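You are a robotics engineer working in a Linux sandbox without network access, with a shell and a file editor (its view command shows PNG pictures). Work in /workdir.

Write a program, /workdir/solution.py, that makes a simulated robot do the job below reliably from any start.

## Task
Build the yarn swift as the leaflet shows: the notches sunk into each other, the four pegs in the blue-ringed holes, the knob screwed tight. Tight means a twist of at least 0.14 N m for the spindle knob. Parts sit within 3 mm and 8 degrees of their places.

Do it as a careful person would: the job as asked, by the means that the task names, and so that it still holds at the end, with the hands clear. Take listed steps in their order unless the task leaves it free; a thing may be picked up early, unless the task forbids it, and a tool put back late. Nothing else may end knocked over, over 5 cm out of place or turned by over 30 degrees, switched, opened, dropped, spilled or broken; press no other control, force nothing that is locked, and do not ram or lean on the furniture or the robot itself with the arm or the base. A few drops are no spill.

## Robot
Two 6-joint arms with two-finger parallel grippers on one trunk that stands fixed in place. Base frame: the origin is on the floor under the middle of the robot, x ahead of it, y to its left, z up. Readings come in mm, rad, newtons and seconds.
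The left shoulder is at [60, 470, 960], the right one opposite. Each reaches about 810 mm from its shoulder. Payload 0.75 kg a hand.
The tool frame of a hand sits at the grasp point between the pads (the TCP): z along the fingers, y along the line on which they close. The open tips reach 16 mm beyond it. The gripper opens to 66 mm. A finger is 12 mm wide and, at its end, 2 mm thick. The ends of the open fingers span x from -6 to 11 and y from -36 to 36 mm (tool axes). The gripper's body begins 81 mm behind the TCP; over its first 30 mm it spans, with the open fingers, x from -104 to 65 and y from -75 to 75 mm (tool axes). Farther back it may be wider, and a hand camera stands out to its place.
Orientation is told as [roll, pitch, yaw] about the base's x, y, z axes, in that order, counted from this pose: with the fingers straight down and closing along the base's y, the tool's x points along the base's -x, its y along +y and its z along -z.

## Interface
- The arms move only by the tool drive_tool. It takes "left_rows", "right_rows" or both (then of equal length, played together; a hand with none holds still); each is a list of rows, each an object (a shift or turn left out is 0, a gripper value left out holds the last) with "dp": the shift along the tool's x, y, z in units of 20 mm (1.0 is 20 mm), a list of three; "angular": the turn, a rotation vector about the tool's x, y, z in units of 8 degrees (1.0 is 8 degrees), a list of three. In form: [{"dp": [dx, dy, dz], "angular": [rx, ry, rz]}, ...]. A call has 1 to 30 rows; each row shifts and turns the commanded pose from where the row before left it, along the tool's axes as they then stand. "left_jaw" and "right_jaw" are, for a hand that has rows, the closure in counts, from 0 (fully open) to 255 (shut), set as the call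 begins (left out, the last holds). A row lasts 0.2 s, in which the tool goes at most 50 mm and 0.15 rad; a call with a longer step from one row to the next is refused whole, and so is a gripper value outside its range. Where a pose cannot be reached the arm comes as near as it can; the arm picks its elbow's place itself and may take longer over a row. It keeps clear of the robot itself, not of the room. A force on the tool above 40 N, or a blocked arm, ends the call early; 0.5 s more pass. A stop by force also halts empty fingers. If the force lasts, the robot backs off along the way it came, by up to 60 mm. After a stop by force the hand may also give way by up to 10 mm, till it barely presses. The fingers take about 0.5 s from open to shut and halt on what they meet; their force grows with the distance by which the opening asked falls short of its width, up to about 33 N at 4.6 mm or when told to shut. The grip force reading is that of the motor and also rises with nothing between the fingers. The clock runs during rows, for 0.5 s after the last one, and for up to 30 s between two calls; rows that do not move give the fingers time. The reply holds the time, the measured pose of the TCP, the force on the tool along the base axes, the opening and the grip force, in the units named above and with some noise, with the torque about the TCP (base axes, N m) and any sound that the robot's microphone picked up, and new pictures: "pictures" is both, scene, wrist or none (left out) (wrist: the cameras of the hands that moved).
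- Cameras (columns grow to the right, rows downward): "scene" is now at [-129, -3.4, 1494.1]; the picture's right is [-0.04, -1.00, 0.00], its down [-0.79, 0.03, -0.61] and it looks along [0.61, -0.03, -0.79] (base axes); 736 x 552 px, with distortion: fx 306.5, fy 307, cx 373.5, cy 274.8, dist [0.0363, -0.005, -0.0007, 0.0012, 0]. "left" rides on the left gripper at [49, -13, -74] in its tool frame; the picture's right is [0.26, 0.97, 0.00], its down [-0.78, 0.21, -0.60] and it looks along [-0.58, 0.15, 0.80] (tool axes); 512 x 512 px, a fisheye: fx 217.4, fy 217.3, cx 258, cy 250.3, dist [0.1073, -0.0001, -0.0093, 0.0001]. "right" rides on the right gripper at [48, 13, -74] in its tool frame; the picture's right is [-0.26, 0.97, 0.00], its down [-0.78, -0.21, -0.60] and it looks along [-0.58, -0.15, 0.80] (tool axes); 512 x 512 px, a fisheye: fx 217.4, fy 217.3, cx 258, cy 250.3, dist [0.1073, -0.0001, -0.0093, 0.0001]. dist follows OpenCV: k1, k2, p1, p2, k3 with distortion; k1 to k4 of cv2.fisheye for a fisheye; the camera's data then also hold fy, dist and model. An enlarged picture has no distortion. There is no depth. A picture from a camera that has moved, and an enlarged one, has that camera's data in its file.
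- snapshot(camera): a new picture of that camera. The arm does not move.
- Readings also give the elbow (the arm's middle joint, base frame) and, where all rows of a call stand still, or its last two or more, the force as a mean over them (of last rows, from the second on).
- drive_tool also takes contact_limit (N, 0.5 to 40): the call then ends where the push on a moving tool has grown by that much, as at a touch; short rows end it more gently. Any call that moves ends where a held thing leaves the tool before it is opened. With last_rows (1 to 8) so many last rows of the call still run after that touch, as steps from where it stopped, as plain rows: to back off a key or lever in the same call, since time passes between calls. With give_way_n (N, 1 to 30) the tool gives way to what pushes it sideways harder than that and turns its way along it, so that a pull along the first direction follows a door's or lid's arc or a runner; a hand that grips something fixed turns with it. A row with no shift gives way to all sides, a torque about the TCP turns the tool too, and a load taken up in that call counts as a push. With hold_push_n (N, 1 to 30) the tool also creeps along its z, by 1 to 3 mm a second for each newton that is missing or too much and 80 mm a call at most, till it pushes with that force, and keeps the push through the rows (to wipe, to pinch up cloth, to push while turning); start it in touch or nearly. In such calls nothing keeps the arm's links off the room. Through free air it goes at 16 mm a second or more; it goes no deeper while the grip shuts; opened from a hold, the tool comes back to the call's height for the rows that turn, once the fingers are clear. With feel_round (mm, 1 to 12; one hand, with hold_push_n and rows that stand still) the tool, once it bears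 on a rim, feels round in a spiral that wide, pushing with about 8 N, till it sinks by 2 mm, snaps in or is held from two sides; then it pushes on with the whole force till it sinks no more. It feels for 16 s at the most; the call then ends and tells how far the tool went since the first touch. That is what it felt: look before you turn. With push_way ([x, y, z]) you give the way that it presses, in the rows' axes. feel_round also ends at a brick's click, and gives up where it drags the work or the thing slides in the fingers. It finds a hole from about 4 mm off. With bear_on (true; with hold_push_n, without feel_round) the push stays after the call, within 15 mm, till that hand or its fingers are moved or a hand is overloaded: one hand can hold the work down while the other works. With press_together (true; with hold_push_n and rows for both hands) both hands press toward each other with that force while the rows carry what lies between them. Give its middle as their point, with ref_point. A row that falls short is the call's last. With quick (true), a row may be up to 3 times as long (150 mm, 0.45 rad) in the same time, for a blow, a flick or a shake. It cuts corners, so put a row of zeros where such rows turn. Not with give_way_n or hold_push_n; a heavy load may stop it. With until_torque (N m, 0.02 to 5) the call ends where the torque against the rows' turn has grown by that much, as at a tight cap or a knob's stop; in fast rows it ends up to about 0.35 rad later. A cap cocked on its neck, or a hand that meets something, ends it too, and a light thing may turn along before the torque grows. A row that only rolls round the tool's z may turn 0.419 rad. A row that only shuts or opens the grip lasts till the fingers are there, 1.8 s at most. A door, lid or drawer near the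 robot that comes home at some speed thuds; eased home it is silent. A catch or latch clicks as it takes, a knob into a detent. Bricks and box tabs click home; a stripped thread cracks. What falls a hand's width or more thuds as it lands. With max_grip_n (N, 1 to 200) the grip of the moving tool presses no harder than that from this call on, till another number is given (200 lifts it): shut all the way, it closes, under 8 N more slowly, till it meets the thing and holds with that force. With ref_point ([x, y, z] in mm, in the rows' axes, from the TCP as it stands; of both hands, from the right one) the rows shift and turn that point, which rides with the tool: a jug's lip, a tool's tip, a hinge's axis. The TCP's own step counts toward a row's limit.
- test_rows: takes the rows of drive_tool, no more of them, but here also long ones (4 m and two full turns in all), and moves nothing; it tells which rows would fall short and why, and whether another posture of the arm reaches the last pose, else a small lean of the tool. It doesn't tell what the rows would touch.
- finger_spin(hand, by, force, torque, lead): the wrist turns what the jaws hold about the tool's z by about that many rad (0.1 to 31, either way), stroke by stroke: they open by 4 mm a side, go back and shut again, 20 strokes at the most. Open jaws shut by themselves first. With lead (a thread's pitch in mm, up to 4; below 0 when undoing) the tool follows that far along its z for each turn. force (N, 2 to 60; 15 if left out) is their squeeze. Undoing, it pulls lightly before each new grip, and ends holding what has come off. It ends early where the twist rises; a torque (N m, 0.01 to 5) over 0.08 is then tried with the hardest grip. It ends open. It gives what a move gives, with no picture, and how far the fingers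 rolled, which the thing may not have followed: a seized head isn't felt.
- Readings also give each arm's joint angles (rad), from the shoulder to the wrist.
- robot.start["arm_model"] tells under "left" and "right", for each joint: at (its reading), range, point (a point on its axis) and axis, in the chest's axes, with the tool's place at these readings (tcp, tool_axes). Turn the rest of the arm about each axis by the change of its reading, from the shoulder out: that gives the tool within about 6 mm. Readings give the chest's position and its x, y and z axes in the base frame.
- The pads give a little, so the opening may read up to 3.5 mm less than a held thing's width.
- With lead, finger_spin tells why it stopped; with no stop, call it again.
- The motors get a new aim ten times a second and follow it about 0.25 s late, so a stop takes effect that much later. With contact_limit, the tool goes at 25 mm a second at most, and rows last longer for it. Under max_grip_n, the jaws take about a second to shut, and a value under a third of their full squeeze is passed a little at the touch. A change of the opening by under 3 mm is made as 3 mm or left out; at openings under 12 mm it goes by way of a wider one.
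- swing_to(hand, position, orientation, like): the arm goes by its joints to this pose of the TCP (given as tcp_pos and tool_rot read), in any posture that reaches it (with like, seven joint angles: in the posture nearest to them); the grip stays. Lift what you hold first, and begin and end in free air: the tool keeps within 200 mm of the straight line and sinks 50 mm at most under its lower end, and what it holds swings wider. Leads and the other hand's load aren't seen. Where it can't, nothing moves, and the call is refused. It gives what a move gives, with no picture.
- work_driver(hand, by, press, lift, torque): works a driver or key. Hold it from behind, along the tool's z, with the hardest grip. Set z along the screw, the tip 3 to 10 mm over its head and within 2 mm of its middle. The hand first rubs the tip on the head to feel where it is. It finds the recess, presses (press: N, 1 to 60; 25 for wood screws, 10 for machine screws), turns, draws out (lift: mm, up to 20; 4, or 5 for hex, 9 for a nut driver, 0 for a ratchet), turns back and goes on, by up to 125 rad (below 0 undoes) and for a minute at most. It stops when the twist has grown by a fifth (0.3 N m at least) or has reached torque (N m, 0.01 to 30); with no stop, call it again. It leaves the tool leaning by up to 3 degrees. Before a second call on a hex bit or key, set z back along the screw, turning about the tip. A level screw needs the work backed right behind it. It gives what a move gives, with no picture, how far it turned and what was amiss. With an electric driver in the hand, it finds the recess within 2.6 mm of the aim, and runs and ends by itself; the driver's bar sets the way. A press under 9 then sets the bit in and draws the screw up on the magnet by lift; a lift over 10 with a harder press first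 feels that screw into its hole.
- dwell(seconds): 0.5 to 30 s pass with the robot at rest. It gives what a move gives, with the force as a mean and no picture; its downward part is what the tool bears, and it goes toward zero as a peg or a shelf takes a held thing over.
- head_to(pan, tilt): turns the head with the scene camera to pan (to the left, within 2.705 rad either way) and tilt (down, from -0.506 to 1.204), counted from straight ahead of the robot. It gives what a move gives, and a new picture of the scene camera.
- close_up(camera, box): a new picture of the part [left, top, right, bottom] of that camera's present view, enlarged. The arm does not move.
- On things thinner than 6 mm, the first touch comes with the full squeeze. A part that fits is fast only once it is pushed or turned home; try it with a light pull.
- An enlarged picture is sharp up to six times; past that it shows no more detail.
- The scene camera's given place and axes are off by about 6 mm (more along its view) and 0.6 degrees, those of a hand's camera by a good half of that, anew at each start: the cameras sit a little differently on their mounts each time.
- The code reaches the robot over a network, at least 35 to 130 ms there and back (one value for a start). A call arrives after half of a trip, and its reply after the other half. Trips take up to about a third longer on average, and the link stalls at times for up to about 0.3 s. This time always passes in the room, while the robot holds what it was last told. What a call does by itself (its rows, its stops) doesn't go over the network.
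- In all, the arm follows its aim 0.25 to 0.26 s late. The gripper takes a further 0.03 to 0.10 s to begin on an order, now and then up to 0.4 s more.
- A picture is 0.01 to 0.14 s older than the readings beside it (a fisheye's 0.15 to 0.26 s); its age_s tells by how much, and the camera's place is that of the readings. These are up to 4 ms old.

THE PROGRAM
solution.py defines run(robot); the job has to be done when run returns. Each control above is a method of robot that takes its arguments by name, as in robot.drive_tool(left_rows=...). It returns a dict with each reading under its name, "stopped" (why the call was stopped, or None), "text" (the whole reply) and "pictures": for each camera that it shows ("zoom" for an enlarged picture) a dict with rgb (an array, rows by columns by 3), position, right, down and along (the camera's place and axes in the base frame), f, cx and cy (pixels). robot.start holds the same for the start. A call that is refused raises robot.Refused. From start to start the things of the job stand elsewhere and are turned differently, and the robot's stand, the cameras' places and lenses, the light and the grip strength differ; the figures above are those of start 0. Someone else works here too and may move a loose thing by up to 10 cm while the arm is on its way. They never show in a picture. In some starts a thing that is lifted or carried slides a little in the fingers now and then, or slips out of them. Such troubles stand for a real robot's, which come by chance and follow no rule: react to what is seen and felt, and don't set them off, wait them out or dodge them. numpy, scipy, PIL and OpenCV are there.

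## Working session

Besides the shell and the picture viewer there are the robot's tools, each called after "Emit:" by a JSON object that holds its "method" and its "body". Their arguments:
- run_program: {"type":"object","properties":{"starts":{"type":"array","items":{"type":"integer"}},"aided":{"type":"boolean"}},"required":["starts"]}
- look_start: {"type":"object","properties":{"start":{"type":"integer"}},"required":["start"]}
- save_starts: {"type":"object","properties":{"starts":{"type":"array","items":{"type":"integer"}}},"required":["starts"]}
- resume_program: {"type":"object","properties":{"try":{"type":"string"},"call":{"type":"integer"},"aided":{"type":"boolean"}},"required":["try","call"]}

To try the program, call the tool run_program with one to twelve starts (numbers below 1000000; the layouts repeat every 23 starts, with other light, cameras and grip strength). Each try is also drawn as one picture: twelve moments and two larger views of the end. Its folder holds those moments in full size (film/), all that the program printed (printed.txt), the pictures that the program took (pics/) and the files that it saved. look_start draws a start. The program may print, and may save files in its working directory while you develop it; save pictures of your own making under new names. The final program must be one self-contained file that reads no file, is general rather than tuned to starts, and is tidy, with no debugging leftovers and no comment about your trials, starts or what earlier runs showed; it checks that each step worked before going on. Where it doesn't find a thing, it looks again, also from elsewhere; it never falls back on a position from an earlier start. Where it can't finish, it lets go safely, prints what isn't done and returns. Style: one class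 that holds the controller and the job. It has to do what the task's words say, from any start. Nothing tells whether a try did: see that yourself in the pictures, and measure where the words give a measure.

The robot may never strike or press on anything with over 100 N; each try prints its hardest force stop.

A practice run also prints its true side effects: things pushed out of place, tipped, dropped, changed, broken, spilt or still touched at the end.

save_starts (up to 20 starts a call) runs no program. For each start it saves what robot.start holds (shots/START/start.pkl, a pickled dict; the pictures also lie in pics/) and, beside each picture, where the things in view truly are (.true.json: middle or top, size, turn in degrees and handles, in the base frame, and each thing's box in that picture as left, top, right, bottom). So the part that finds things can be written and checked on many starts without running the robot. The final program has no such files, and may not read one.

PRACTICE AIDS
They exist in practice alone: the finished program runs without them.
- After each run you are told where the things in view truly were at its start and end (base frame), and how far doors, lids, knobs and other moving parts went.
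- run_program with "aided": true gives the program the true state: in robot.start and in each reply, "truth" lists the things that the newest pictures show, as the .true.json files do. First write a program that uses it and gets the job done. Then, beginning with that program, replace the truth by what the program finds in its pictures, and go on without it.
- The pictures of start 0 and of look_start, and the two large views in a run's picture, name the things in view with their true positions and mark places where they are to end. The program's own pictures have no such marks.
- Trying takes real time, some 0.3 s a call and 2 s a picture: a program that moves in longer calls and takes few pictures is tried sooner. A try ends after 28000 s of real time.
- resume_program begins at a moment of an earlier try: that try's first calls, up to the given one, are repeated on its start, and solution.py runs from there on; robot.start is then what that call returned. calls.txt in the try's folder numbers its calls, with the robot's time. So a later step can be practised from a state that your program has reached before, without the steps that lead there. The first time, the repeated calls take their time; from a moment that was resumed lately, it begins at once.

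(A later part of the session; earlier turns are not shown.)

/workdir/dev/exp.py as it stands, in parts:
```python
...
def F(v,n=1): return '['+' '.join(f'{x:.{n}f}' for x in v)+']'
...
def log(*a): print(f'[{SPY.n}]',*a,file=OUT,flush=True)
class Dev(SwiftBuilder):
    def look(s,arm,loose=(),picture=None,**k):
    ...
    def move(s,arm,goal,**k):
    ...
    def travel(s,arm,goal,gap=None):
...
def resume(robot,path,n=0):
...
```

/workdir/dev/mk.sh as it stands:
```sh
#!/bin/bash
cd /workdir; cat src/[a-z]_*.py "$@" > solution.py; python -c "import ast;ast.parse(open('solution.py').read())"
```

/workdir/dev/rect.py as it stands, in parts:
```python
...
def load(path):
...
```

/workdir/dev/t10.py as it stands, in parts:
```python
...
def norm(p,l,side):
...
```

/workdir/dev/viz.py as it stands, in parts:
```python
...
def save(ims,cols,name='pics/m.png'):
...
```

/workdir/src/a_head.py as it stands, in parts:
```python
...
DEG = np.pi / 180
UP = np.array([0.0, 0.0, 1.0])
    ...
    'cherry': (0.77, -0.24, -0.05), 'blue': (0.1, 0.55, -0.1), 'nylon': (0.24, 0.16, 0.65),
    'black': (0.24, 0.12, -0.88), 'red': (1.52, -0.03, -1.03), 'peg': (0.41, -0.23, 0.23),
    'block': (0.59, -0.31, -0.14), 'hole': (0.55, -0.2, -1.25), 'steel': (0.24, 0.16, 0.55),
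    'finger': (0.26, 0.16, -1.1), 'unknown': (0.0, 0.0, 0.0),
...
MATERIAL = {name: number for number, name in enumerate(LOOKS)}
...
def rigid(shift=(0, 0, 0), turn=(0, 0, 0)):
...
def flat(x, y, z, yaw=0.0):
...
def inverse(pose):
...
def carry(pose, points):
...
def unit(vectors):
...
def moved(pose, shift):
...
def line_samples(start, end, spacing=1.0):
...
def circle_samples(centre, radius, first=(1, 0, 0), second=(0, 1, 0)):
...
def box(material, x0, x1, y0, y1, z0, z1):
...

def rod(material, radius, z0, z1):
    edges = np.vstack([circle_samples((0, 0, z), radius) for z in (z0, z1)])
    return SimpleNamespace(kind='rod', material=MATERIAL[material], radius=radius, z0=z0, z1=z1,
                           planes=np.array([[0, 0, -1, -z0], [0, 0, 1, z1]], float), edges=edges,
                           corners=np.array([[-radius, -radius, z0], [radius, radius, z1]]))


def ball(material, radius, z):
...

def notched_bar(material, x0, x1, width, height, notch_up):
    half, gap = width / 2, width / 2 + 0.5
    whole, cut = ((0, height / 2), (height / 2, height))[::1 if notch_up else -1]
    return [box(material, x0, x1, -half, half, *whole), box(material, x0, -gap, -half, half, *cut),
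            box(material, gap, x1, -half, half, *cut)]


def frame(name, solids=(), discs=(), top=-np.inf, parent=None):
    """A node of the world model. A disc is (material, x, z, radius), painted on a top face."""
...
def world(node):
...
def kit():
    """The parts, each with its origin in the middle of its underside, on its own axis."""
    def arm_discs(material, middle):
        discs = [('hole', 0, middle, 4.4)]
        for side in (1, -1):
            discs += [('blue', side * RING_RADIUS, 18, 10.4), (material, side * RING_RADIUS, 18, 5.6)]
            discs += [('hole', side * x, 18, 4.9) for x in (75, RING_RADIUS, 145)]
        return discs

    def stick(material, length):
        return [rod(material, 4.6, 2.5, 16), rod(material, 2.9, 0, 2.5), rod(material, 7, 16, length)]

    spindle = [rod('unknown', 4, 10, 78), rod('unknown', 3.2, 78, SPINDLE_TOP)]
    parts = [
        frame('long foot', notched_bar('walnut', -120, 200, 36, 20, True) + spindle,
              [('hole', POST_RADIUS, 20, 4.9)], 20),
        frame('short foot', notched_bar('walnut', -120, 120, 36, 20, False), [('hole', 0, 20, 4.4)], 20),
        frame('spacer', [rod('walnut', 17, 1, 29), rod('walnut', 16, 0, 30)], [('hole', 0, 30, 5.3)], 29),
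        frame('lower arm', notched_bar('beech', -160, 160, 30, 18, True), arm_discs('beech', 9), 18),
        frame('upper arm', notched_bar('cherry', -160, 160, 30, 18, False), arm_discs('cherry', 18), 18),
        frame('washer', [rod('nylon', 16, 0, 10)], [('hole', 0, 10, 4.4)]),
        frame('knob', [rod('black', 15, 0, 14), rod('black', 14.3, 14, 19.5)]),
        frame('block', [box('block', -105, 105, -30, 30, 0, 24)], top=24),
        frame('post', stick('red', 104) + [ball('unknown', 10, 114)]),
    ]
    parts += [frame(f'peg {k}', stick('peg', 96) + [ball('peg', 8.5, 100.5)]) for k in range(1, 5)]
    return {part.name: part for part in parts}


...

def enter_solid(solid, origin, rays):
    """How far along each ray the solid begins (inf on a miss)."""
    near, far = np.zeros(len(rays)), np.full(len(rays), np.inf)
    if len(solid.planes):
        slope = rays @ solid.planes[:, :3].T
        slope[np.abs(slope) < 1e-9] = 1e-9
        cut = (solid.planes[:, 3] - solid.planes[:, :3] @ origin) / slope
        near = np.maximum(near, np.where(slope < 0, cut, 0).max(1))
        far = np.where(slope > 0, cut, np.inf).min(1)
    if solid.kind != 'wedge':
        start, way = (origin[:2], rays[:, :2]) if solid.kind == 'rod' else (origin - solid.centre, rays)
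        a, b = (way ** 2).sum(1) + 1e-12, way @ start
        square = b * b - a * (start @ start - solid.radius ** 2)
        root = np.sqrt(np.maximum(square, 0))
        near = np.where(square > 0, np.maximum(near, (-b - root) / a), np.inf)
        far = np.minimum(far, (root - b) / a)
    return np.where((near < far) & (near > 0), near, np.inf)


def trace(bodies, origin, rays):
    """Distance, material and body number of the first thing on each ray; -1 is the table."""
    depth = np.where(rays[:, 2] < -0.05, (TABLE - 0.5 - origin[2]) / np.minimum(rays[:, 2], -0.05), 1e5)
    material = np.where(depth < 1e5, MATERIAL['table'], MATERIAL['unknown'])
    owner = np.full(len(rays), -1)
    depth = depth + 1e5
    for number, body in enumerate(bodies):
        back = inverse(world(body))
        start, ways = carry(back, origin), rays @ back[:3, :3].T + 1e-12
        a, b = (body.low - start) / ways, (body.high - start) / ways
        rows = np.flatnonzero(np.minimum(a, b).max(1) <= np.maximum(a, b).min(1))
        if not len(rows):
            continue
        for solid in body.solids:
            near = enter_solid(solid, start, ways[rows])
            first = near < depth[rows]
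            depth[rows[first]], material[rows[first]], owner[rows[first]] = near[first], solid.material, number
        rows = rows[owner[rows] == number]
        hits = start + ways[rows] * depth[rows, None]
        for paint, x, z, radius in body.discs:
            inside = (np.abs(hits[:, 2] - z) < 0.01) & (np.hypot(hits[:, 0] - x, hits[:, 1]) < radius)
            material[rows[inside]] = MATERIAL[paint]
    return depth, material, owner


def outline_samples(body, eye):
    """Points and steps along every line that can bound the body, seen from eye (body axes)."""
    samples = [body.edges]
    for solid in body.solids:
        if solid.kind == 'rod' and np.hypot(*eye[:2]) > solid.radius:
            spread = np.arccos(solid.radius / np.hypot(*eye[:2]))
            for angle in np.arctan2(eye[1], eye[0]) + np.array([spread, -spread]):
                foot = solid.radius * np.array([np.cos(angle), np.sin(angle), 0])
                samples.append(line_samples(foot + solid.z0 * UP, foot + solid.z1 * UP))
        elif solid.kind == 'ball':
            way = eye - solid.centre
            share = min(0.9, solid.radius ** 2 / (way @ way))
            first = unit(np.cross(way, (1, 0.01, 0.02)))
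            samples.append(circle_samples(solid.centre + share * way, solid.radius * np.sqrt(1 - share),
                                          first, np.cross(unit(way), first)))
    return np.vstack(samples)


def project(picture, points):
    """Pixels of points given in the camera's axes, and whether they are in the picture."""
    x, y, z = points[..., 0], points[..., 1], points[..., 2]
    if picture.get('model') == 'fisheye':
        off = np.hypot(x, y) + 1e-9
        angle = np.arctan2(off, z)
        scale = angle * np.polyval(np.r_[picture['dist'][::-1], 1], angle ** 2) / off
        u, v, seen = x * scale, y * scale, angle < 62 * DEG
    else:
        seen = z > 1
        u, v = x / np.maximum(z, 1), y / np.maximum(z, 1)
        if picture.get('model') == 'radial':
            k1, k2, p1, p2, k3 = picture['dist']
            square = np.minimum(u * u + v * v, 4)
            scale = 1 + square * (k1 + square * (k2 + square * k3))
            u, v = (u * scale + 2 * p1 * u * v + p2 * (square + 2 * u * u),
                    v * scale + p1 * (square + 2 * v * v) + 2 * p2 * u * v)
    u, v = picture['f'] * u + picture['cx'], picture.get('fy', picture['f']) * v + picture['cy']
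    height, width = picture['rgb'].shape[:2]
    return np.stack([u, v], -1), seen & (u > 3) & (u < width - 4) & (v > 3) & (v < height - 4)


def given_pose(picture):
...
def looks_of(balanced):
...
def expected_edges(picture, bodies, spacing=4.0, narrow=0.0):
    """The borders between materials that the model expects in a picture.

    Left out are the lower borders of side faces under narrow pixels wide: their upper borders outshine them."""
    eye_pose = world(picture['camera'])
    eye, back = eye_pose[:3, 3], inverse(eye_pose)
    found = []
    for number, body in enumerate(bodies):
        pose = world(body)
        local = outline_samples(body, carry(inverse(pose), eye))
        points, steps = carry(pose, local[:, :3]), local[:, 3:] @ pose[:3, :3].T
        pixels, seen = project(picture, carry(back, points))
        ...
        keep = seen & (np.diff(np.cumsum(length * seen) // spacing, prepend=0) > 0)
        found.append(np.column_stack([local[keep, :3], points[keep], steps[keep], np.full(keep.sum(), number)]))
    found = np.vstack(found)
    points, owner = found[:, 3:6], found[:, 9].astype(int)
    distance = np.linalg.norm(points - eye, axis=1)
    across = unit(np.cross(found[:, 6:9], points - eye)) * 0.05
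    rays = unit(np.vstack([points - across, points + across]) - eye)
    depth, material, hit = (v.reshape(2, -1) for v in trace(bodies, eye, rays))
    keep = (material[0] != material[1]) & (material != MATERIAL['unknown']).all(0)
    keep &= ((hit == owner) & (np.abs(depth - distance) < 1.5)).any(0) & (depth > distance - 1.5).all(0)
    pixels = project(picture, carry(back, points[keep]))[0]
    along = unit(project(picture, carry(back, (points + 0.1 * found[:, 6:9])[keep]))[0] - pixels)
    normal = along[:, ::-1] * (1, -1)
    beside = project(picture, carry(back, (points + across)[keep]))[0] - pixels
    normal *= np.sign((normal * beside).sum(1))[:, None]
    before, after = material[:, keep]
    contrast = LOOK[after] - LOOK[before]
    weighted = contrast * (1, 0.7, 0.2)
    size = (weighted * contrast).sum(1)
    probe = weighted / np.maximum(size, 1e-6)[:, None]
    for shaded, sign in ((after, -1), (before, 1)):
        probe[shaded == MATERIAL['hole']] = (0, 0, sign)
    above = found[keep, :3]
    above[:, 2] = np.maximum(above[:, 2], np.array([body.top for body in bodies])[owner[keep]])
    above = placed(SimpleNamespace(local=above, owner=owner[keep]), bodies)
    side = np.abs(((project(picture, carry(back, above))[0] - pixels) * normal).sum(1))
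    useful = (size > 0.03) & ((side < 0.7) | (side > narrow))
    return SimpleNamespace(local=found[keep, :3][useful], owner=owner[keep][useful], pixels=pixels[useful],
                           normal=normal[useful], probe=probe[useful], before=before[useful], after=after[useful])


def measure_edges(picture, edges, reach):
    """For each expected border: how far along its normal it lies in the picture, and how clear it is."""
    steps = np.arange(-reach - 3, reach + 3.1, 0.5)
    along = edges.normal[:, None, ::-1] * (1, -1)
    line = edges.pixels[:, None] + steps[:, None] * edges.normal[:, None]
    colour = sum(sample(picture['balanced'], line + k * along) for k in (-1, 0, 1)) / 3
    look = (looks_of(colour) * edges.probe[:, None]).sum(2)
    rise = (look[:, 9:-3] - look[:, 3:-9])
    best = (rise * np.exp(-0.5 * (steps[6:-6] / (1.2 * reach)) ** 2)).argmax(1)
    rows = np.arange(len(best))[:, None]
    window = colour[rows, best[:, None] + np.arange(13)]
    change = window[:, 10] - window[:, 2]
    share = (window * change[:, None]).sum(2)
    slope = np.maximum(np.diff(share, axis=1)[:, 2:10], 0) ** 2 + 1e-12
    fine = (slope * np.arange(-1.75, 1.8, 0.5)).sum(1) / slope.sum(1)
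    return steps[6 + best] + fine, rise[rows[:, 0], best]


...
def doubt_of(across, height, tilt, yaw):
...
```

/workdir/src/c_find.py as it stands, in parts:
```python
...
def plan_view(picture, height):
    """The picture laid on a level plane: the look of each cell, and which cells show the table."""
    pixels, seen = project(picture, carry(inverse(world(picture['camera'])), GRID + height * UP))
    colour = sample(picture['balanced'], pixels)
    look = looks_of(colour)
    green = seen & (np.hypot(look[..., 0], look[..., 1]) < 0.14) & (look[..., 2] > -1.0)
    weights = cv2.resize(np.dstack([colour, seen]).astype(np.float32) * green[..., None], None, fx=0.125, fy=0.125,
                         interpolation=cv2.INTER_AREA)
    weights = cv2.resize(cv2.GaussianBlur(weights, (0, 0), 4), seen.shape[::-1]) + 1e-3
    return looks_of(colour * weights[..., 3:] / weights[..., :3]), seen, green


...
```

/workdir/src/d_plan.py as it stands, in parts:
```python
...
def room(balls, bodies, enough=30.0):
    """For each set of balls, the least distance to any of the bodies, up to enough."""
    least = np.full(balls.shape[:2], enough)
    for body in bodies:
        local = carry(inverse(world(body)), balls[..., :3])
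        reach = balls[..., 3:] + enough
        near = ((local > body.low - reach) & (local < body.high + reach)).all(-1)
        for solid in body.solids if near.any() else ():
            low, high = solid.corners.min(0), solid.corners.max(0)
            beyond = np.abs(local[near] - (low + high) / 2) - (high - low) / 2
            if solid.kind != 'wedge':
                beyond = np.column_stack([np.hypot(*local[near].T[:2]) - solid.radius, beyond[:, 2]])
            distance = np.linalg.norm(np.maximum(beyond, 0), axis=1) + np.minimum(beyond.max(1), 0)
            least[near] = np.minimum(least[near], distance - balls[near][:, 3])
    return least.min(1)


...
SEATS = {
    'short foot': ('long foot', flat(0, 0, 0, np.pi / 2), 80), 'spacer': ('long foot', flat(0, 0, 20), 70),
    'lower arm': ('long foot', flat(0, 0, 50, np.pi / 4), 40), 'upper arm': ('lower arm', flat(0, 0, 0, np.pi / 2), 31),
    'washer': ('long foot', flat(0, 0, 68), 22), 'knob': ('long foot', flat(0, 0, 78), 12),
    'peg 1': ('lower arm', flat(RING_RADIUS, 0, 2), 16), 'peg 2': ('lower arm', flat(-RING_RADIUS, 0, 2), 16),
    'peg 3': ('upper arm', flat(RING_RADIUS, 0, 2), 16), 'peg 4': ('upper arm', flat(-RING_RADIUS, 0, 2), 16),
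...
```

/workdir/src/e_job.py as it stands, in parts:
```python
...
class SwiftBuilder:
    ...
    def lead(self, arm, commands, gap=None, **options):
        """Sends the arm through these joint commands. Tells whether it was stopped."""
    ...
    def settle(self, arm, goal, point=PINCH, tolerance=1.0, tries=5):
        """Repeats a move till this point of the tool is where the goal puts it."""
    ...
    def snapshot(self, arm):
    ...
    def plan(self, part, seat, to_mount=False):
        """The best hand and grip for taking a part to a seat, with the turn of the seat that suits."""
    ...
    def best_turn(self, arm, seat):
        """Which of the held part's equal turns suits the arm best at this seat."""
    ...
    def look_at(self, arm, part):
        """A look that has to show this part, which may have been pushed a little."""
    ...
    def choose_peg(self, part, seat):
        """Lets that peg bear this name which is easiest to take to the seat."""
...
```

```bash
cd /workdir && grep "look" runs/030*/out.txt | sed -n '1,4p;21,26p' | cut -c1-200; ls runs/030_start24/o*.jpg | head -30 | tr '\n' ' '; python - <<'E'
from PIL import Image
import glob
fs=sorted(glob.glob('/workdir/runs/030_start24/o*.jpg'))
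sel=[fs[0],fs[1],fs[20],fs[21]]
m=Image.new('RGB',(4*400,1100))
for i,f in enumerate(sel):
    m.paste(Image.open(f).crop((300,120,480,615)).resize((400,1100),Image.BICUBIC),(400*i,0))
m.save('/workdir/pics/m.png'); print(sel)
E
```

```text
[279] look right hand [-0.4 0.1 -0.6 0.0 -0.1 -0.0] | long foot 0.99 [1.0 0.4 -0.0 -0.0 0.0 -0.3] | peg 1 0.86 [-0.3 -0.6 -0.4 -0.6 0.1 0.0] 
[281] look right hand [0.3 -0.1 0.6 0.0 -0.0 -0.0] | peg 1 0.87 [-0.0 0.2 0.0 0.1 0.1 0.0] 
[290] look right hand [0.1 -0.0 0.1 0.0 -0.0 0.0] | long foot 0.99 [0.0 -0.1 0.0 0.0 -0.0 0.0] | peg 1 0.84 [0.0 0.0 -0.3 0.1 -0.1 0.0] 
[292] look right hand [0.0 -0.0 -0.0 0.0 -0.0 0.0] | peg 1 0.94 [-0.1 -0.3 0.0 -0.0 -0.2 0.0] 
[380] look right hand [-0.1 0.1 -0.2 -0.2 0.1 0.1] | long foot 0.98 [-0.2 0.1 -0.0 0.0 0.0 0.0] | peg 1 0.49 [-0.3 -0.3 0.1 0.3 -0.2 -0.0] 
[382] look right hand [-0.0 0.1 -0.0 -0.0 0.0 -0.0] | peg 1 0.49 [-0.0 0.2 -0.3 0.3 -0.1 -0.0] 
[392] look right hand [-0.1 -0.0 -0.0 0.0 -0.0 -0.0] | long foot 0.98 [0.3 -0.5 -0.0 -0.0 0.0 0.1] | peg 1 0.53 [0.2 0.0 0.2 -0.2 0.1 -0.0] 
[394] look right hand [0.0 0.1 0.0 -0.0 -0.0 0.0] | peg 1 0.45 [0.0 0.1 -0.0 0.3 -0.2 -0.0] 
[402] look right hand [0.1 0.1 -0.0 0.0 -0.0 0.0] | long foot 0.75 [1.2 1.0 -0.0 -0.0 0.0 -0.3] | peg 1 0.49 [-0.2 0.1 -0.1 0.0 0.3 -0.0] 
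[404] look right hand [-0.1 0.1 0.0 0.0 -0.0 -0.0] | peg 1 0.47 [-0.3 -0.1 -0.1 -0.0 0.1 -0.0] 
runs/030_start24/o279.jpg runs/030_start24/o281.jpg runs/030_start24/o290.jpg runs/030_start24/o292.jpg runs/030_start24/o299.jpg runs/030_start24/o301.jpg runs/030_start24/o308.jpg runs/030_start24/o310.jpg runs/030_start24/o320.jpg runs/030_start24/o322.jpg runs/030_start24/o329.jpg runs/030_start24/o331.jpg runs/030_start24/o338.jpg runs/030_start24/o340.jpg runs/030_start24/o349.jpg runs/030_start24/o351.jpg runs/030_start24/o359.jpg runs/030_start24/o361.jpg runs/030_start24/o370.jpg runs/030_start24/o372.jpg runs/030_start24/o380.jpg runs/030_start24/o382.jpg runs/030_start24/o392.jpg runs/030_start24/o394.jpg runs/030_start24/o402.jpg runs/030_start24/o404.jpg runs/030_start24/o414.jpg runs/030_start24/o416.jpg runs/030_start24/o426.jpg runs/030_start24/o428.jpg ['/workdir/runs/030_start24/o279.jpg', '/workdir/runs/030_start24/o281.jpg', '/workdir/runs/030_start24/o380.jpg', '/workdir/runs/030_start24/o382.jpg']
```

View /workdir/pics/m.png

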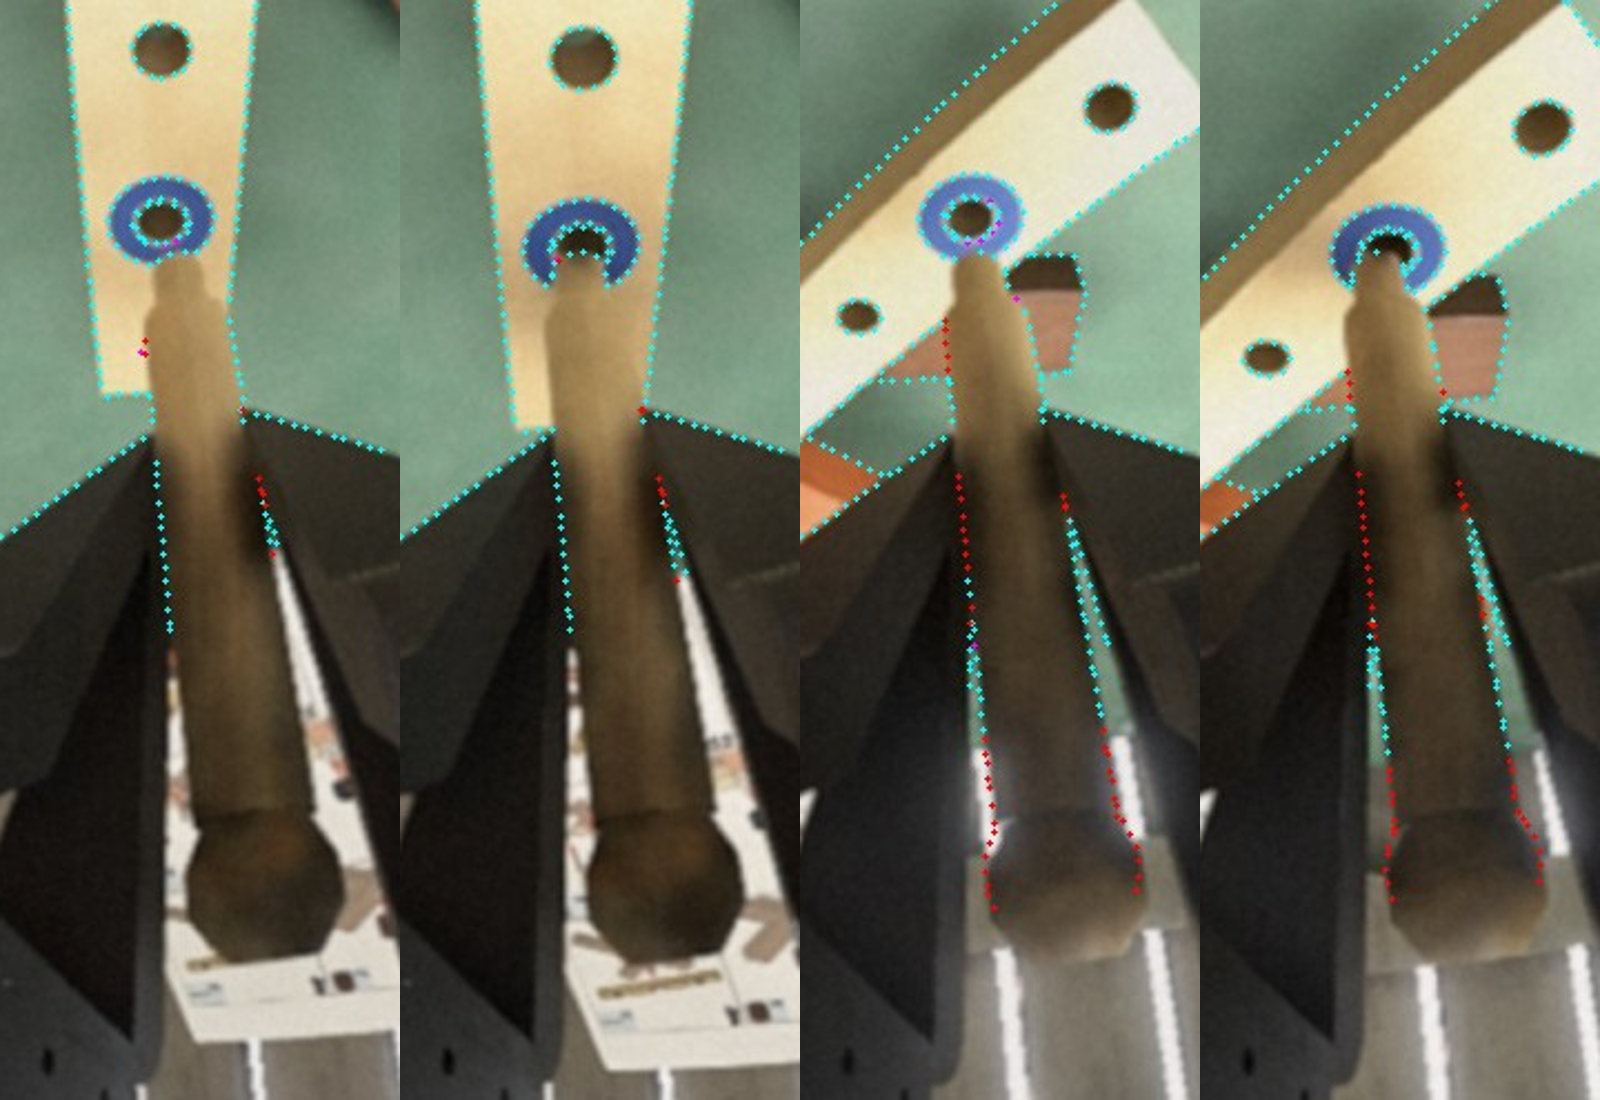

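```bash
cd /workdir && cat > dev/x4.py <<'E'
def close(b,arm,part,z,size,name):
    point=carry(world(part),(0,0,z))
    w=b.snapshot(arm); u,v=project(w,carry(inverse(world(arm.camera)),[point]))[0][0]
    r=b.robot.close_up(camera=arm.side,box=[u-size,v-size,u+size,v+size])['pictures']['zoom']
    cam=inverse(world(part))@world(arm.camera)@inverse(given_pose(w))@given_pose(r)
    pickle.dump((r,cam),open(name+'.pkl','wb'))
def run(robot):
    b=resume(robot,'023_start24/pegs.pkl',264); P=b.parts
    for name in ('peg 1','post'):
        part,(parent,seat,entry)=P[name],SEATS[name]; parent=P[parent]
        if name!='post': b.choose_peg(part,world(parent)@seat)
        p=b.plan(part,world(parent)@seat,True); arm=p.arm
        g=world(part)@p.grip
        b.travel(arm,moved(g,80*UP),40); b.look(arm,[(P['block'],doubt_of(3,.05,.001,.02))])
        for h in (20,0):
            b.move(arm,moved(g,h*UP)); b.look(arm); b.look(arm)
            close(b,arm,part,102 if name!='post' else 108,62,name[:3]+str(h))
        b.move(arm,moved(g,80*UP))
E
dev/mk.sh dev/exp.py dev/x4.py
```

```text
(no output)
```

Emit:
{"method": "resume_program", "body": {"try": "023_start24", "call": 264}}

```text
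start 24: the program ran to its end; ended at 534 s after 28 calls; force stops 0; side effects: none; picture: runs/031_start24/film.png
truly, at the start (base frame, mm): long swift foot middle [437.0, -93.0, 785.0], turned -14.0 degrees; short swift foot middle [452.0, 125.0, 750.0], turned -19.0 degrees; tall spacer middle [605.0, -222.0, 755.0], turned -146.0 degrees; lower swift arm middle [490.0, 446.0, 749.0], turned 125.0 degrees; upper swift arm middle [506.0, 270.0, 749.0], turned 1.0 degrees; nylon washer middle [367.0, -406.0, 745.0], turned 141.0 degrees; skein peg middle [601.0, -315.0, 802.0], turned -96.0 degrees; skein peg middle [597.0, -358.0, 802.0], turned -96.0 degrees; skein peg middle [593.0, -401.0, 802.0], turned -96.0 degrees; skein peg middle [588.0, -444.0, 802.0], turned -96.0 degrees; yarn guide post middle [584.0, -486.0, 810.0], turned -96.0 degrees; spindle knob middle [451.0, -378.0, 751.0], turned 118.0 degrees; peg block middle [593.0, -401.0, 752.0], turned -96.0 degrees
truly, at the end (base frame, mm): long swift foot middle [372.0, -39.0, 785.0], turned -87.0 degrees; short swift foot middle [370.0, 1.0, 750.0], turned -177.0 degrees; tall spacer middle [370.0, 1.0, 775.0], turned -143.0 degrees; lower swift arm middle [370.0, 1.0, 799.0], turned -42.0 degrees; upper swift arm middle [370.0, 1.0, 799.0], turned 48.0 degrees; nylon washer middle [370.0, 1.0, 813.0], turned 50.0 degrees; skein peg middle [601.0, -315.0, 802.0], turned -96.0 degrees; skein peg middle [597.0, -358.0, 802.0], turned -96.0 degrees; skein peg middle [593.0, -401.0, 802.0], turned -96.0 degrees; skein peg middle [588.0, -444.0, 802.0], turned -96.0 degrees; yarn guide post middle [584.0, -486.0, 810.0], turned -96.0 degrees; spindle knob middle [371.0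, 1.0, 830.0], turned -54.0 degrees; peg block middle [593.0, -401.0, 752.0], turned -96.0 degrees; swift leaflet middle [783.0, -170.0, 873.0], turned -101.0 degrees
```

```bash
cd /workdir && cat > dev/t15.py <<'E'
import pickle,sys,numpy as np,cv2
sys.path.insert(0,'/workdir')
exec(open('/workdir/src/a_head.py').read())
from PIL import Image,ImageDraw
m=Image.new('RGB',(4*390,720))
for i,n in enumerate(('peg20','peg0','pos20','pos0')):
    r,cam=pickle.load(open(f'/workdir/runs/031_start24/{n}.pkl','rb'))
    eye=cam[:3,3]; d=unit(np.r_[eye[:2],0]); side=np.cross(UP,d)
    z0=80 if i<2 else 90
    S,Z=np.meshgrid(np.arange(390)/15-13,z0+36-np.arange(720)/20)
    pts=S[...,None]*side+Z[...,None]*UP
    r=dict(r); r.pop('model',None)
    px,_=project(r,carry(inverse(cam),pts))
    im=cv2.remap(r['rgb'],px.astype(np.float32),None,cv2.INTER_CUBIC)
    im=Image.fromarray((255*(im/255.)**0.6).astype(np.uint8)); D=ImageDraw.Draw(im)
    for z in range(z0,z0+36,2):
        y=(z0+36-z)*20; D.line((0,y,390 if z%10==0 else 25,y),fill=(0,255,255)); D.text((27,y-5),str(z),fill=(255,0,0))
    for s in (-8,-6,-4,0,4,6,8): D.line(((s+13)*15,0,(s+13)*15,720),fill=(255,255,0) if s else (255,0,255))
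    m.paste(im,(390*i,0)); print(n,eye.round(1))
m.save('/workdir/pics/m.png')
E
python dev/t15.py
```

```text
peg20 [ 64.3  50.  124.9]
peg0 [ 65.7  47.2 108.6]
pos20 [-82.5  11.1 129.4]
pos0 [-80.6  12.  106.3]
```

View /workdir/pics/m.png

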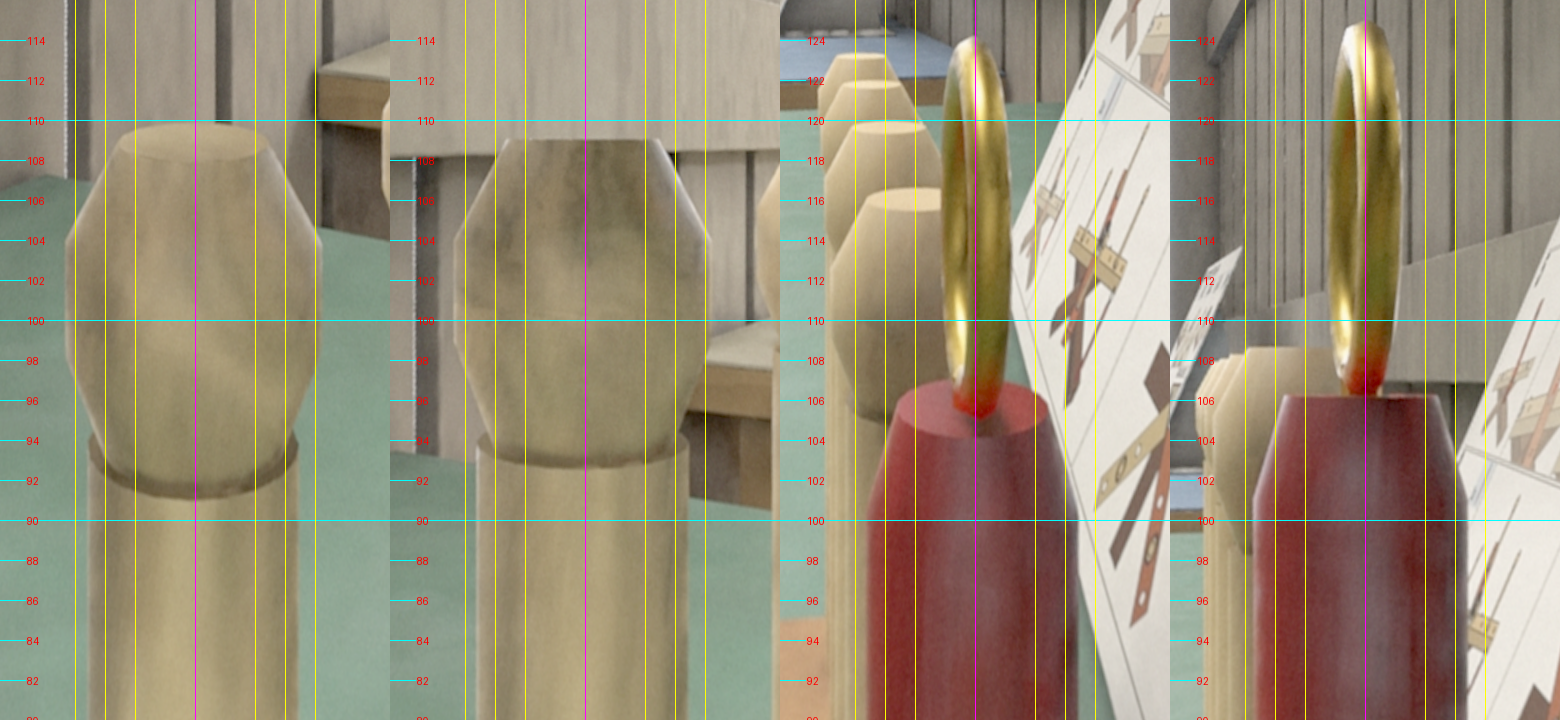

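```bash
cd /workdir && python - <<'E'
s=open('src/a_head.py').read()
a=s.index("def rod(material"); b=s.index("def notched_bar")
s=s[:a]+'''def rod(material, radius, z0, z1, top_radius=None):
    """An upright cylinder, or a cone if its top has another radius."""
    radii = (radius, top_radius or radius)
    slope, widest = (radii[1] - radius) / (z1 - z0), max(radii)
    return SimpleNamespace(kind='rod', material=MATERIAL[material], slope=slope, radius=radius - slope * z0,
                           planes=np.array([[0, 0, -1, -z0], [0, 0, 1, z1]], float),
                           edges=np.vstack([circle_samples((0, 0, z), r) for z, r in zip((z0, z1), radii)]),
                           corners=np.array([[-widest, -widest, z0], [widest, widest, z1]]))


'''+s[b:]
a=s.index("def enter_solid"); b=s.index("def trace(")
s=s[:a]+'''def enter_solid(solid, origin, rays):
    """How far along each ray the solid begins (inf on a miss)."""
    slope = rays @ solid.planes[:, :3].T
    slope[np.abs(slope) < 1e-9] = 1e-9
    cut = (solid.planes[:, 3] - solid.planes[:, :3] @ origin) / slope
    near, far = np.where(slope < 0, cut, 0).max(1), np.where(slope > 0, cut, np.inf).min(1)
    if solid.kind == 'rod':
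        radius, widening = solid.radius + solid.slope * origin[2], solid.slope * rays[:, 2]
        a, b = (rays[:, :2] ** 2).sum(1) - widening ** 2 + 1e-12, rays[:, :2] @ origin[:2] - radius * widening
        square = b * b - a * (origin[:2] @ origin[:2] - radius ** 2)
        first, last = ((sign * np.sqrt(np.maximum(square, 0)) - b) / a for sign in (-1, 1))
        near = np.where(square > 0, np.where((a > 0) | (widening > 0), np.maximum(near, first), near), np.inf)
        far = np.where((a > 0) | (widening < 0), np.minimum(far, last), far)
    return np.where((near < far) & (near > 0), near, np.inf)


'''+s[b:]
a=s.index("def outline_samples"); b=s.index("def project(")
s=s[:a]+'''def outline_samples(body, eye):
    """Points and steps along every line that can bound the body, seen from eye (body axes)."""
    samples = [body.edges]
    for solid in body.solids:
        cosine = (solid.radius + solid.slope * eye[2]) / np.hypot(*eye[:2]) if solid.kind == 'rod' else 1
        if abs(cosine) < 1:
            for angle in np.arctan2(eye[1], eye[0]) + np.arccos(cosine) * np.array([1, -1]):
                out = np.array([np.cos(angle), np.sin(angle), 0])
                samples.append(line_samples(*((solid.radius + solid.slope * z) * out + z * UP for z in solid.corners[:, 2])))
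    return np.vstack(samples)


'''+s[b:]
s=s.replace("""        return [rod(material, 4.6, 2.5, 16), rod(material, 2.9, 0, 2.5), rod(material, 7, 16, length)]
""","""        return [rod(material, 2.9, 0, 2.5, 4.6), rod(material, 4.6, 2.5, 16), rod(material, 7, 16, length)]
""")
s=s.replace("stick('red', 104) + [ball('unknown', 10, 114)]","stick('red', 101) + [rod('head', 7, 101, 106, 5), box('unknown', -9.5, 9.5, -1.5, 1.5, 106, 125)]")
s=s.replace("""    parts += [frame(f'peg {k}', stick('peg', 96) + [ball('peg', 8.5, 100.5)]) for k in range(1, 5)]""",
"""    head = [rod('head', 6.3, 94, 98.8, 8.5), rod('head', 8.5, 98.8, 104), rod('head', 8.5, 104, 109, 5)]
    parts += [frame(f'peg {k}', stick('peg', 94) + head) for k in range(1, 5)]""")
s=s.replace("'peg': (0.41, -0.23, 0.23)","'peg': (0.42, -0.25, 0.13)")
s=s.replace("'hole': (0.55, -0.2, -1.25), 'steel': (0.24, 0.16, 0.55),","'hole': (0.55, -0.2, -1.25), 'head': (0.0, 0.0, 0.0),")
s=s.replace("""    keep = (material[0] != material[1]) & (material != MATERIAL['unknown']).all(0)
""","""    blind = (material == MATERIAL['head']).any(0)
    keep = (material[0] != material[1]) & np.where(blind, hit[0] != hit[1], (material != MATERIAL['unknown']).all(0))
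""")
s=s.replace("""        probe[shaded == MATERIAL['hole']] = (0, 0, sign)
""","""        probe[shaded == MATERIAL['hole']] = (0, 0, sign)
    probe[blind[keep]] = 0
""")
s=s.replace("useful = (size > 0.03) & (","useful = ((size > 0.03) | blind[keep]) & (")
s=s.replace("""normal=normal[useful], probe=probe[useful], before=before[useful], after=after[useful])""","""normal=normal[useful], probe=probe[useful])""")
s=s.replace("""    look = (looks_of(colour) * edges.probe[:, None]).sum(2)
    rise = (look[:, 9:-3] - look[:, 3:-9])
""","""    look = looks_of(colour)
    change = look[:, 9:-3] - look[:, 3:-9]
    rise = np.where(edges.probe.any(1)[:, None], (change * edges.probe[:, None]).sum(2),
                    np.linalg.norm(change * (2, 2, 1), axis=2))
""")
s=s.replace("""    Left out are the lower borders""","""    A border's probe picks out its change of look; a head's border has none, as any change will do.
    Left out are the lower borders""")
open('src/a_head.py','w').write(s)
s=open('src/d_plan.py').read()
s=s.replace("np.hypot(*local[near].T[:2]) - solid.radius,","np.hypot(*local[near].T[:2]) - high[0],")
open('src/d_plan.py','w').write(s)
E
grep -n "steel\|\.before\|\.after\|ball(" src/*.py | head
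cat > dev/x4.py <<'E'
def run(robot):
    b=resume(robot,'029_start24/held.pkl',276); P=b.parts; arm=b.arms[1]
    part=P['peg 1']; foot=P['long foot']
    for force,lean in ((200,2.5),(5,2.5)):
      b.lead(arm,[arm.command],max_grip_n=force)
      for name in ('peg 2','peg 1'):
        parent,seat0,entry=SEATS[name]; parent=P[parent]
        turn=b.best_turn(arm,world(parent)@seat0)
        tilt=rigid(turn=(0,np.sign(seat0[0,3])*lean*DEG,0))
        for dx,dy in ((0,0),(1,0),(-1,0),(0,1),(0,-1),(2,0),(-2,0),(0,2),(0,-2)):
            goal=lambda h: world(parent)@seat0@flat(dx,dy,16)@tilt@flat(0,0,h-16)@turn@inverse(part.pose)
            now=lambda: inverse(world(parent)@seat0@flat(0,0,16)@tilt@flat(0,0,-16))@world(part)
            b.travel(arm,goal(36))
            b.look_at(arm,foot)
            b.move(arm,goal(22),step=5); b.look(arm); b.settle(arm,goal(20),carry(part.pose,(0,0,0)),.7,4)
            est=[now()[:3,3]]
            for h in (12,6,0.5):
                b.move(arm,goal(h),step=4,free=False); est.append(now()[:3,3])
            r=b.robot.snapshot(camera='right'); T=r['truth']
            a=[t for t in T if 'lower' in t['name']][0]; p=[t for t in T if t['name']=='skein peg' and t['centre'][2]>820][0]
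            log('TRIAL',force,name,(dx,dy),*[F(e) for e in est],'| arm t',a['tilt'],'y',a['yaw'],'peg h',p['centre'][2]-846.5,'t',p['tilt'],'F',SPY.last['right_wrist_force'][2],'gap',arm.gap)
            b.move(arm,goal(20),step=5,free=False); b.move(arm,goal(40),step=5,free=False)
            b.look_at(arm,foot)
E
dev/mk.sh dev/exp.py dev/x4.py
```

```text
(no output)
```

Emit:
{"method": "resume_program", "body": {"try": "029_start24", "call": 276, "aided": true}}

```text
start 24: the program crashed; ended at 563 s after 33 calls; force stops 0; side effects: sw peg1 is still touched; picture: runs/032_start24/film.png
truly, at the start (base frame, mm): long swift foot middle [437.0, -93.0, 785.0], turned -14.0 degrees; short swift foot middle [452.0, 125.0, 750.0], turned -19.0 degrees; tall spacer middle [605.0, -222.0, 755.0], turned -146.0 degrees; lower swift arm middle [490.0, 446.0, 749.0], turned 125.0 degrees; upper swift arm middle [506.0, 270.0, 749.0], turned 1.0 degrees; nylon washer middle [367.0, -406.0, 745.0], turned 141.0 degrees; skein peg middle [601.0, -315.0, 802.0], turned -96.0 degrees; skein peg middle [597.0, -358.0, 802.0], turned -96.0 degrees; skein peg middle [593.0, -401.0, 802.0], turned -96.0 degrees; skein peg middle [588.0, -444.0, 802.0], turned -96.0 degrees; yarn guide post middle [584.0, -486.0, 810.0], turned -96.0 degrees; spindle knob middle [451.0, -378.0, 751.0], turned 118.0 degrees; peg block middle [593.0, -401.0, 752.0], turned -96.0 degrees
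truly, at the end (base frame, mm): long swift foot middle [371.0, -37.0, 792.0], turned -87.0 degrees; short swift foot middle [366.0, 4.0, 759.0], turned -177.0 degrees; tall spacer middle [368.0, 3.0, 784.0], turned -142.0 degrees; lower swift arm middle [370.0, 2.0, 808.0], turned -42.0 degrees; upper swift arm middle [370.0, 2.0, 809.0], turned 49.0 degrees; nylon washer middle [372.0, 2.0, 823.0], turned 52.0 degrees; skein peg middle [288.0, 75.0, 881.0], turned -28.0 degrees; skein peg middle [596.0, -358.0, 802.0], turned -95.0 degrees; skein peg middle [592.0, -401.0, 802.0], turned -95.0 degrees; skein peg middle [588.0, -444.0, 802.0], turned -95.0 degrees; yarn guide post middle [584.0, -487.0, 810.0], turned -95.0 degrees; spindle knob middle [372.0, 1.0, 839.0], turned -54.0 degrees
Traceback (most recent call last):
  File "solution.py", line 1537, in run
    b.look_at(arm,foot)
    ~~~~~~~~~^^^^^^^^^^
  File "solution.py", line 1356, in look_at
    raise Setback(f'the {part.name} is not where it was')
<run_path>.Setback: the long foot is not where it was
```

```bash
cd /workdir; grep "TRIAL\|!" runs/032*/out.txt | cut -c1-220;  grep "look" runs/032*/out.txt | head -8 | cut -c1-220
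```

```text
[289] TRIAL 200 peg 2 (0, 0) [0.4 1.2 19.1] [-0.1 -0.7 12.0] [-1.0 -0.3 6.9] [-1.2 1.5 5.3] | arm t 3 y -43.0 peg h 5.5 t 3 F 5.6 gap 12.4
[304] TRIAL 200 peg 2 (1, 0) [0.5 1.1 21.4] [0.5 0.2 12.1] [-1.0 0.3 6.5] [-1.4 1.6 4.5] | arm t 3 y -43.0 peg h 4.5 t 3 F 6.0 gap 12.4
[279] look right hand [0.3 0.1 0.3 -0.1 -0.0 0.0] | long foot 0.98 [0.2 0.5 0.0 -0.0 0.0 -0.0] | peg 1 0.73 [-0.3 -0.4 0.2 -0.1 -0.1 0.0] 
[281] look right hand [-0.1 0.0 -0.0 0.0 0.0 0.0] | peg 1 0.72 [0.1 0.1 -0.1 0.1 -0.1 -0.0] 
[292] look right hand [-0.0 -0.0 0.0 -0.0 -0.0 0.0] | long foot 1.00 [-0.2 -0.1 0.0 -0.0 0.0 -0.1] | peg 1 0.68 [-0.1 0.1 -0.0 -0.0 0.3 -0.0] 
[294] look right hand [-0.0 0.0 -0.1 0.0 -0.0 -0.0] | long foot 0.98 [0.3 0.3 -0.0 -0.0 0.0 -0.0] | peg 1 0.72 [0.0 0.0 0.2 -0.0 0.1 -0.0] 
[296] look right hand [0.0 0.0 0.0 -0.0 0.0 -0.0] | peg 1 0.73 [0.3 -0.0 -0.1 0.0 -0.3 0.0] 
[307] look right hand [0.0 0.0 0.0 0.0 0.0 0.0] | long foot 0.48 [0.0 0.0 0.0 0.0 0.0 0.0] | peg 1 0.64 [-1.4 -0.4 0.1 -0.3 0.9 -0.0] 
[309] look right hand [0.0 0.0 0.0 0.0 0.0 0.0] | long foot 0.10 [0.0 0.0 0.0 0.0 0.0 0.0] | peg 1 0.66 [0.9 0.6 0.0 0.4 -0.6 0.0] 
```

```bash
cd /workdir && cat > dev/x4.py <<'E'
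def run(robot):
    b=resume(robot,'029_start24/held.pkl',276); P=b.parts; arm=b.arms[1]
    part=P['peg 1']; foot=P['long foot']
    for name in ('peg 1','peg 2'):
        parent,seat0,entry=SEATS[name]; parent=P[parent]
        turn0=b.best_turn(arm,world(parent)@seat0)
        for dyaw in (0,15,-15,30,-30,7.5,-7.5,22.5,-22.5,45,0):
            turn=turn0@flat(0,0,0,dyaw*DEG)
            goal=lambda h: world(parent)@seat0@flat(0,0,h)@turn@inverse(part.pose)
            now=lambda: inverse(world(parent)@seat0)@world(part)
            b.travel(arm,goal(34))
            b.look_at(arm,foot)
            b.move(arm,goal(23),step=5); b.settle(arm,goal(21),carry(part.pose,(0,0,0)),.7,4)
            est=[F(now()[:3,3])]
            for h in (15,12,9,6,1):
                b.move(arm,goal(h),step=4,free=False)
                T=b.robot.snapshot(camera='right')['truth']
                a=[t for t in T if 'lower' in t['name']][0]; p=[t for t in T if t['name']=='skein peg' and t['centre'][2]>820][0]
                est.append(F(now()[:3,3])+f"t{a['tilt']}")
                if a['tilt']>1: break
            log('TRIAL',name,dyaw,'rel',p['yaw']-a['yaw'],*est,'| peg t',p['tilt'],'F',SPY.last['right_wrist_force'][2])
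            b.move(arm,goal(18),step=4,free=False); b.move(arm,goal(34),step=5,free=False)
E
dev/mk.sh dev/exp.py dev/x4.py
```

```text
(no output)
```

Emit:
{"method": "resume_program", "body": {"try": "029_start24", "call": 276, "aided": true}}

```text
start 24: the program ran to its end; ended at 899 s after 353 calls; force stops 0; side effects: sw peg1 is still touched; picture: runs/033_start24/film.png
truly, at the start (base frame, mm): long swift foot middle [437.0, -93.0, 785.0], turned -14.0 degrees; short swift foot middle [452.0, 125.0, 750.0], turned -19.0 degrees; tall spacer middle [605.0, -222.0, 755.0], turned -146.0 degrees; lower swift arm middle [490.0, 446.0, 749.0], turned 125.0 degrees; upper swift arm middle [506.0, 270.0, 749.0], turned 1.0 degrees; nylon washer middle [367.0, -406.0, 745.0], turned 141.0 degrees; skein peg middle [601.0, -315.0, 802.0], turned -96.0 degrees; skein peg middle [597.0, -358.0, 802.0], turned -96.0 degrees; skein peg middle [593.0, -401.0, 802.0], turned -96.0 degrees; skein peg middle [588.0, -444.0, 802.0], turned -96.0 degrees; yarn guide post middle [584.0, -486.0, 810.0], turned -96.0 degrees; spindle knob middle [451.0, -378.0, 751.0], turned 118.0 degrees; peg block middle [593.0, -401.0, 752.0], turned -96.0 degrees
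truly, at the end (base frame, mm): long swift foot middle [365.0, -56.0, 789.0], turned -87.0 degrees; short swift foot middle [362.0, -15.0, 755.0], turned -176.0 degrees; tall spacer middle [362.0, -16.0, 780.0], turned -142.0 degrees; lower swift arm middle [364.0, -16.0, 804.0], turned -41.0 degrees; upper swift arm middle [364.0, -16.0, 804.0], turned 49.0 degrees; nylon washer middle [364.0, -17.0, 819.0], turned 60.0 degrees; skein peg middle [281.0, 56.0, 873.0], turned -27.0 degrees; skein peg middle [596.0, -358.0, 802.0], turned -95.0 degrees; skein peg middle [592.0, -401.0, 802.0], turned -95.0 degrees; skein peg middle [588.0, -444.0, 802.0], turned -95.0 degrees; yarn guide post middle [584.0, -487.0, 810.0], turned -95.0 degrees; spindle knob middle [365.0, -17.0, 835.0], turned -54.0 degrees
```

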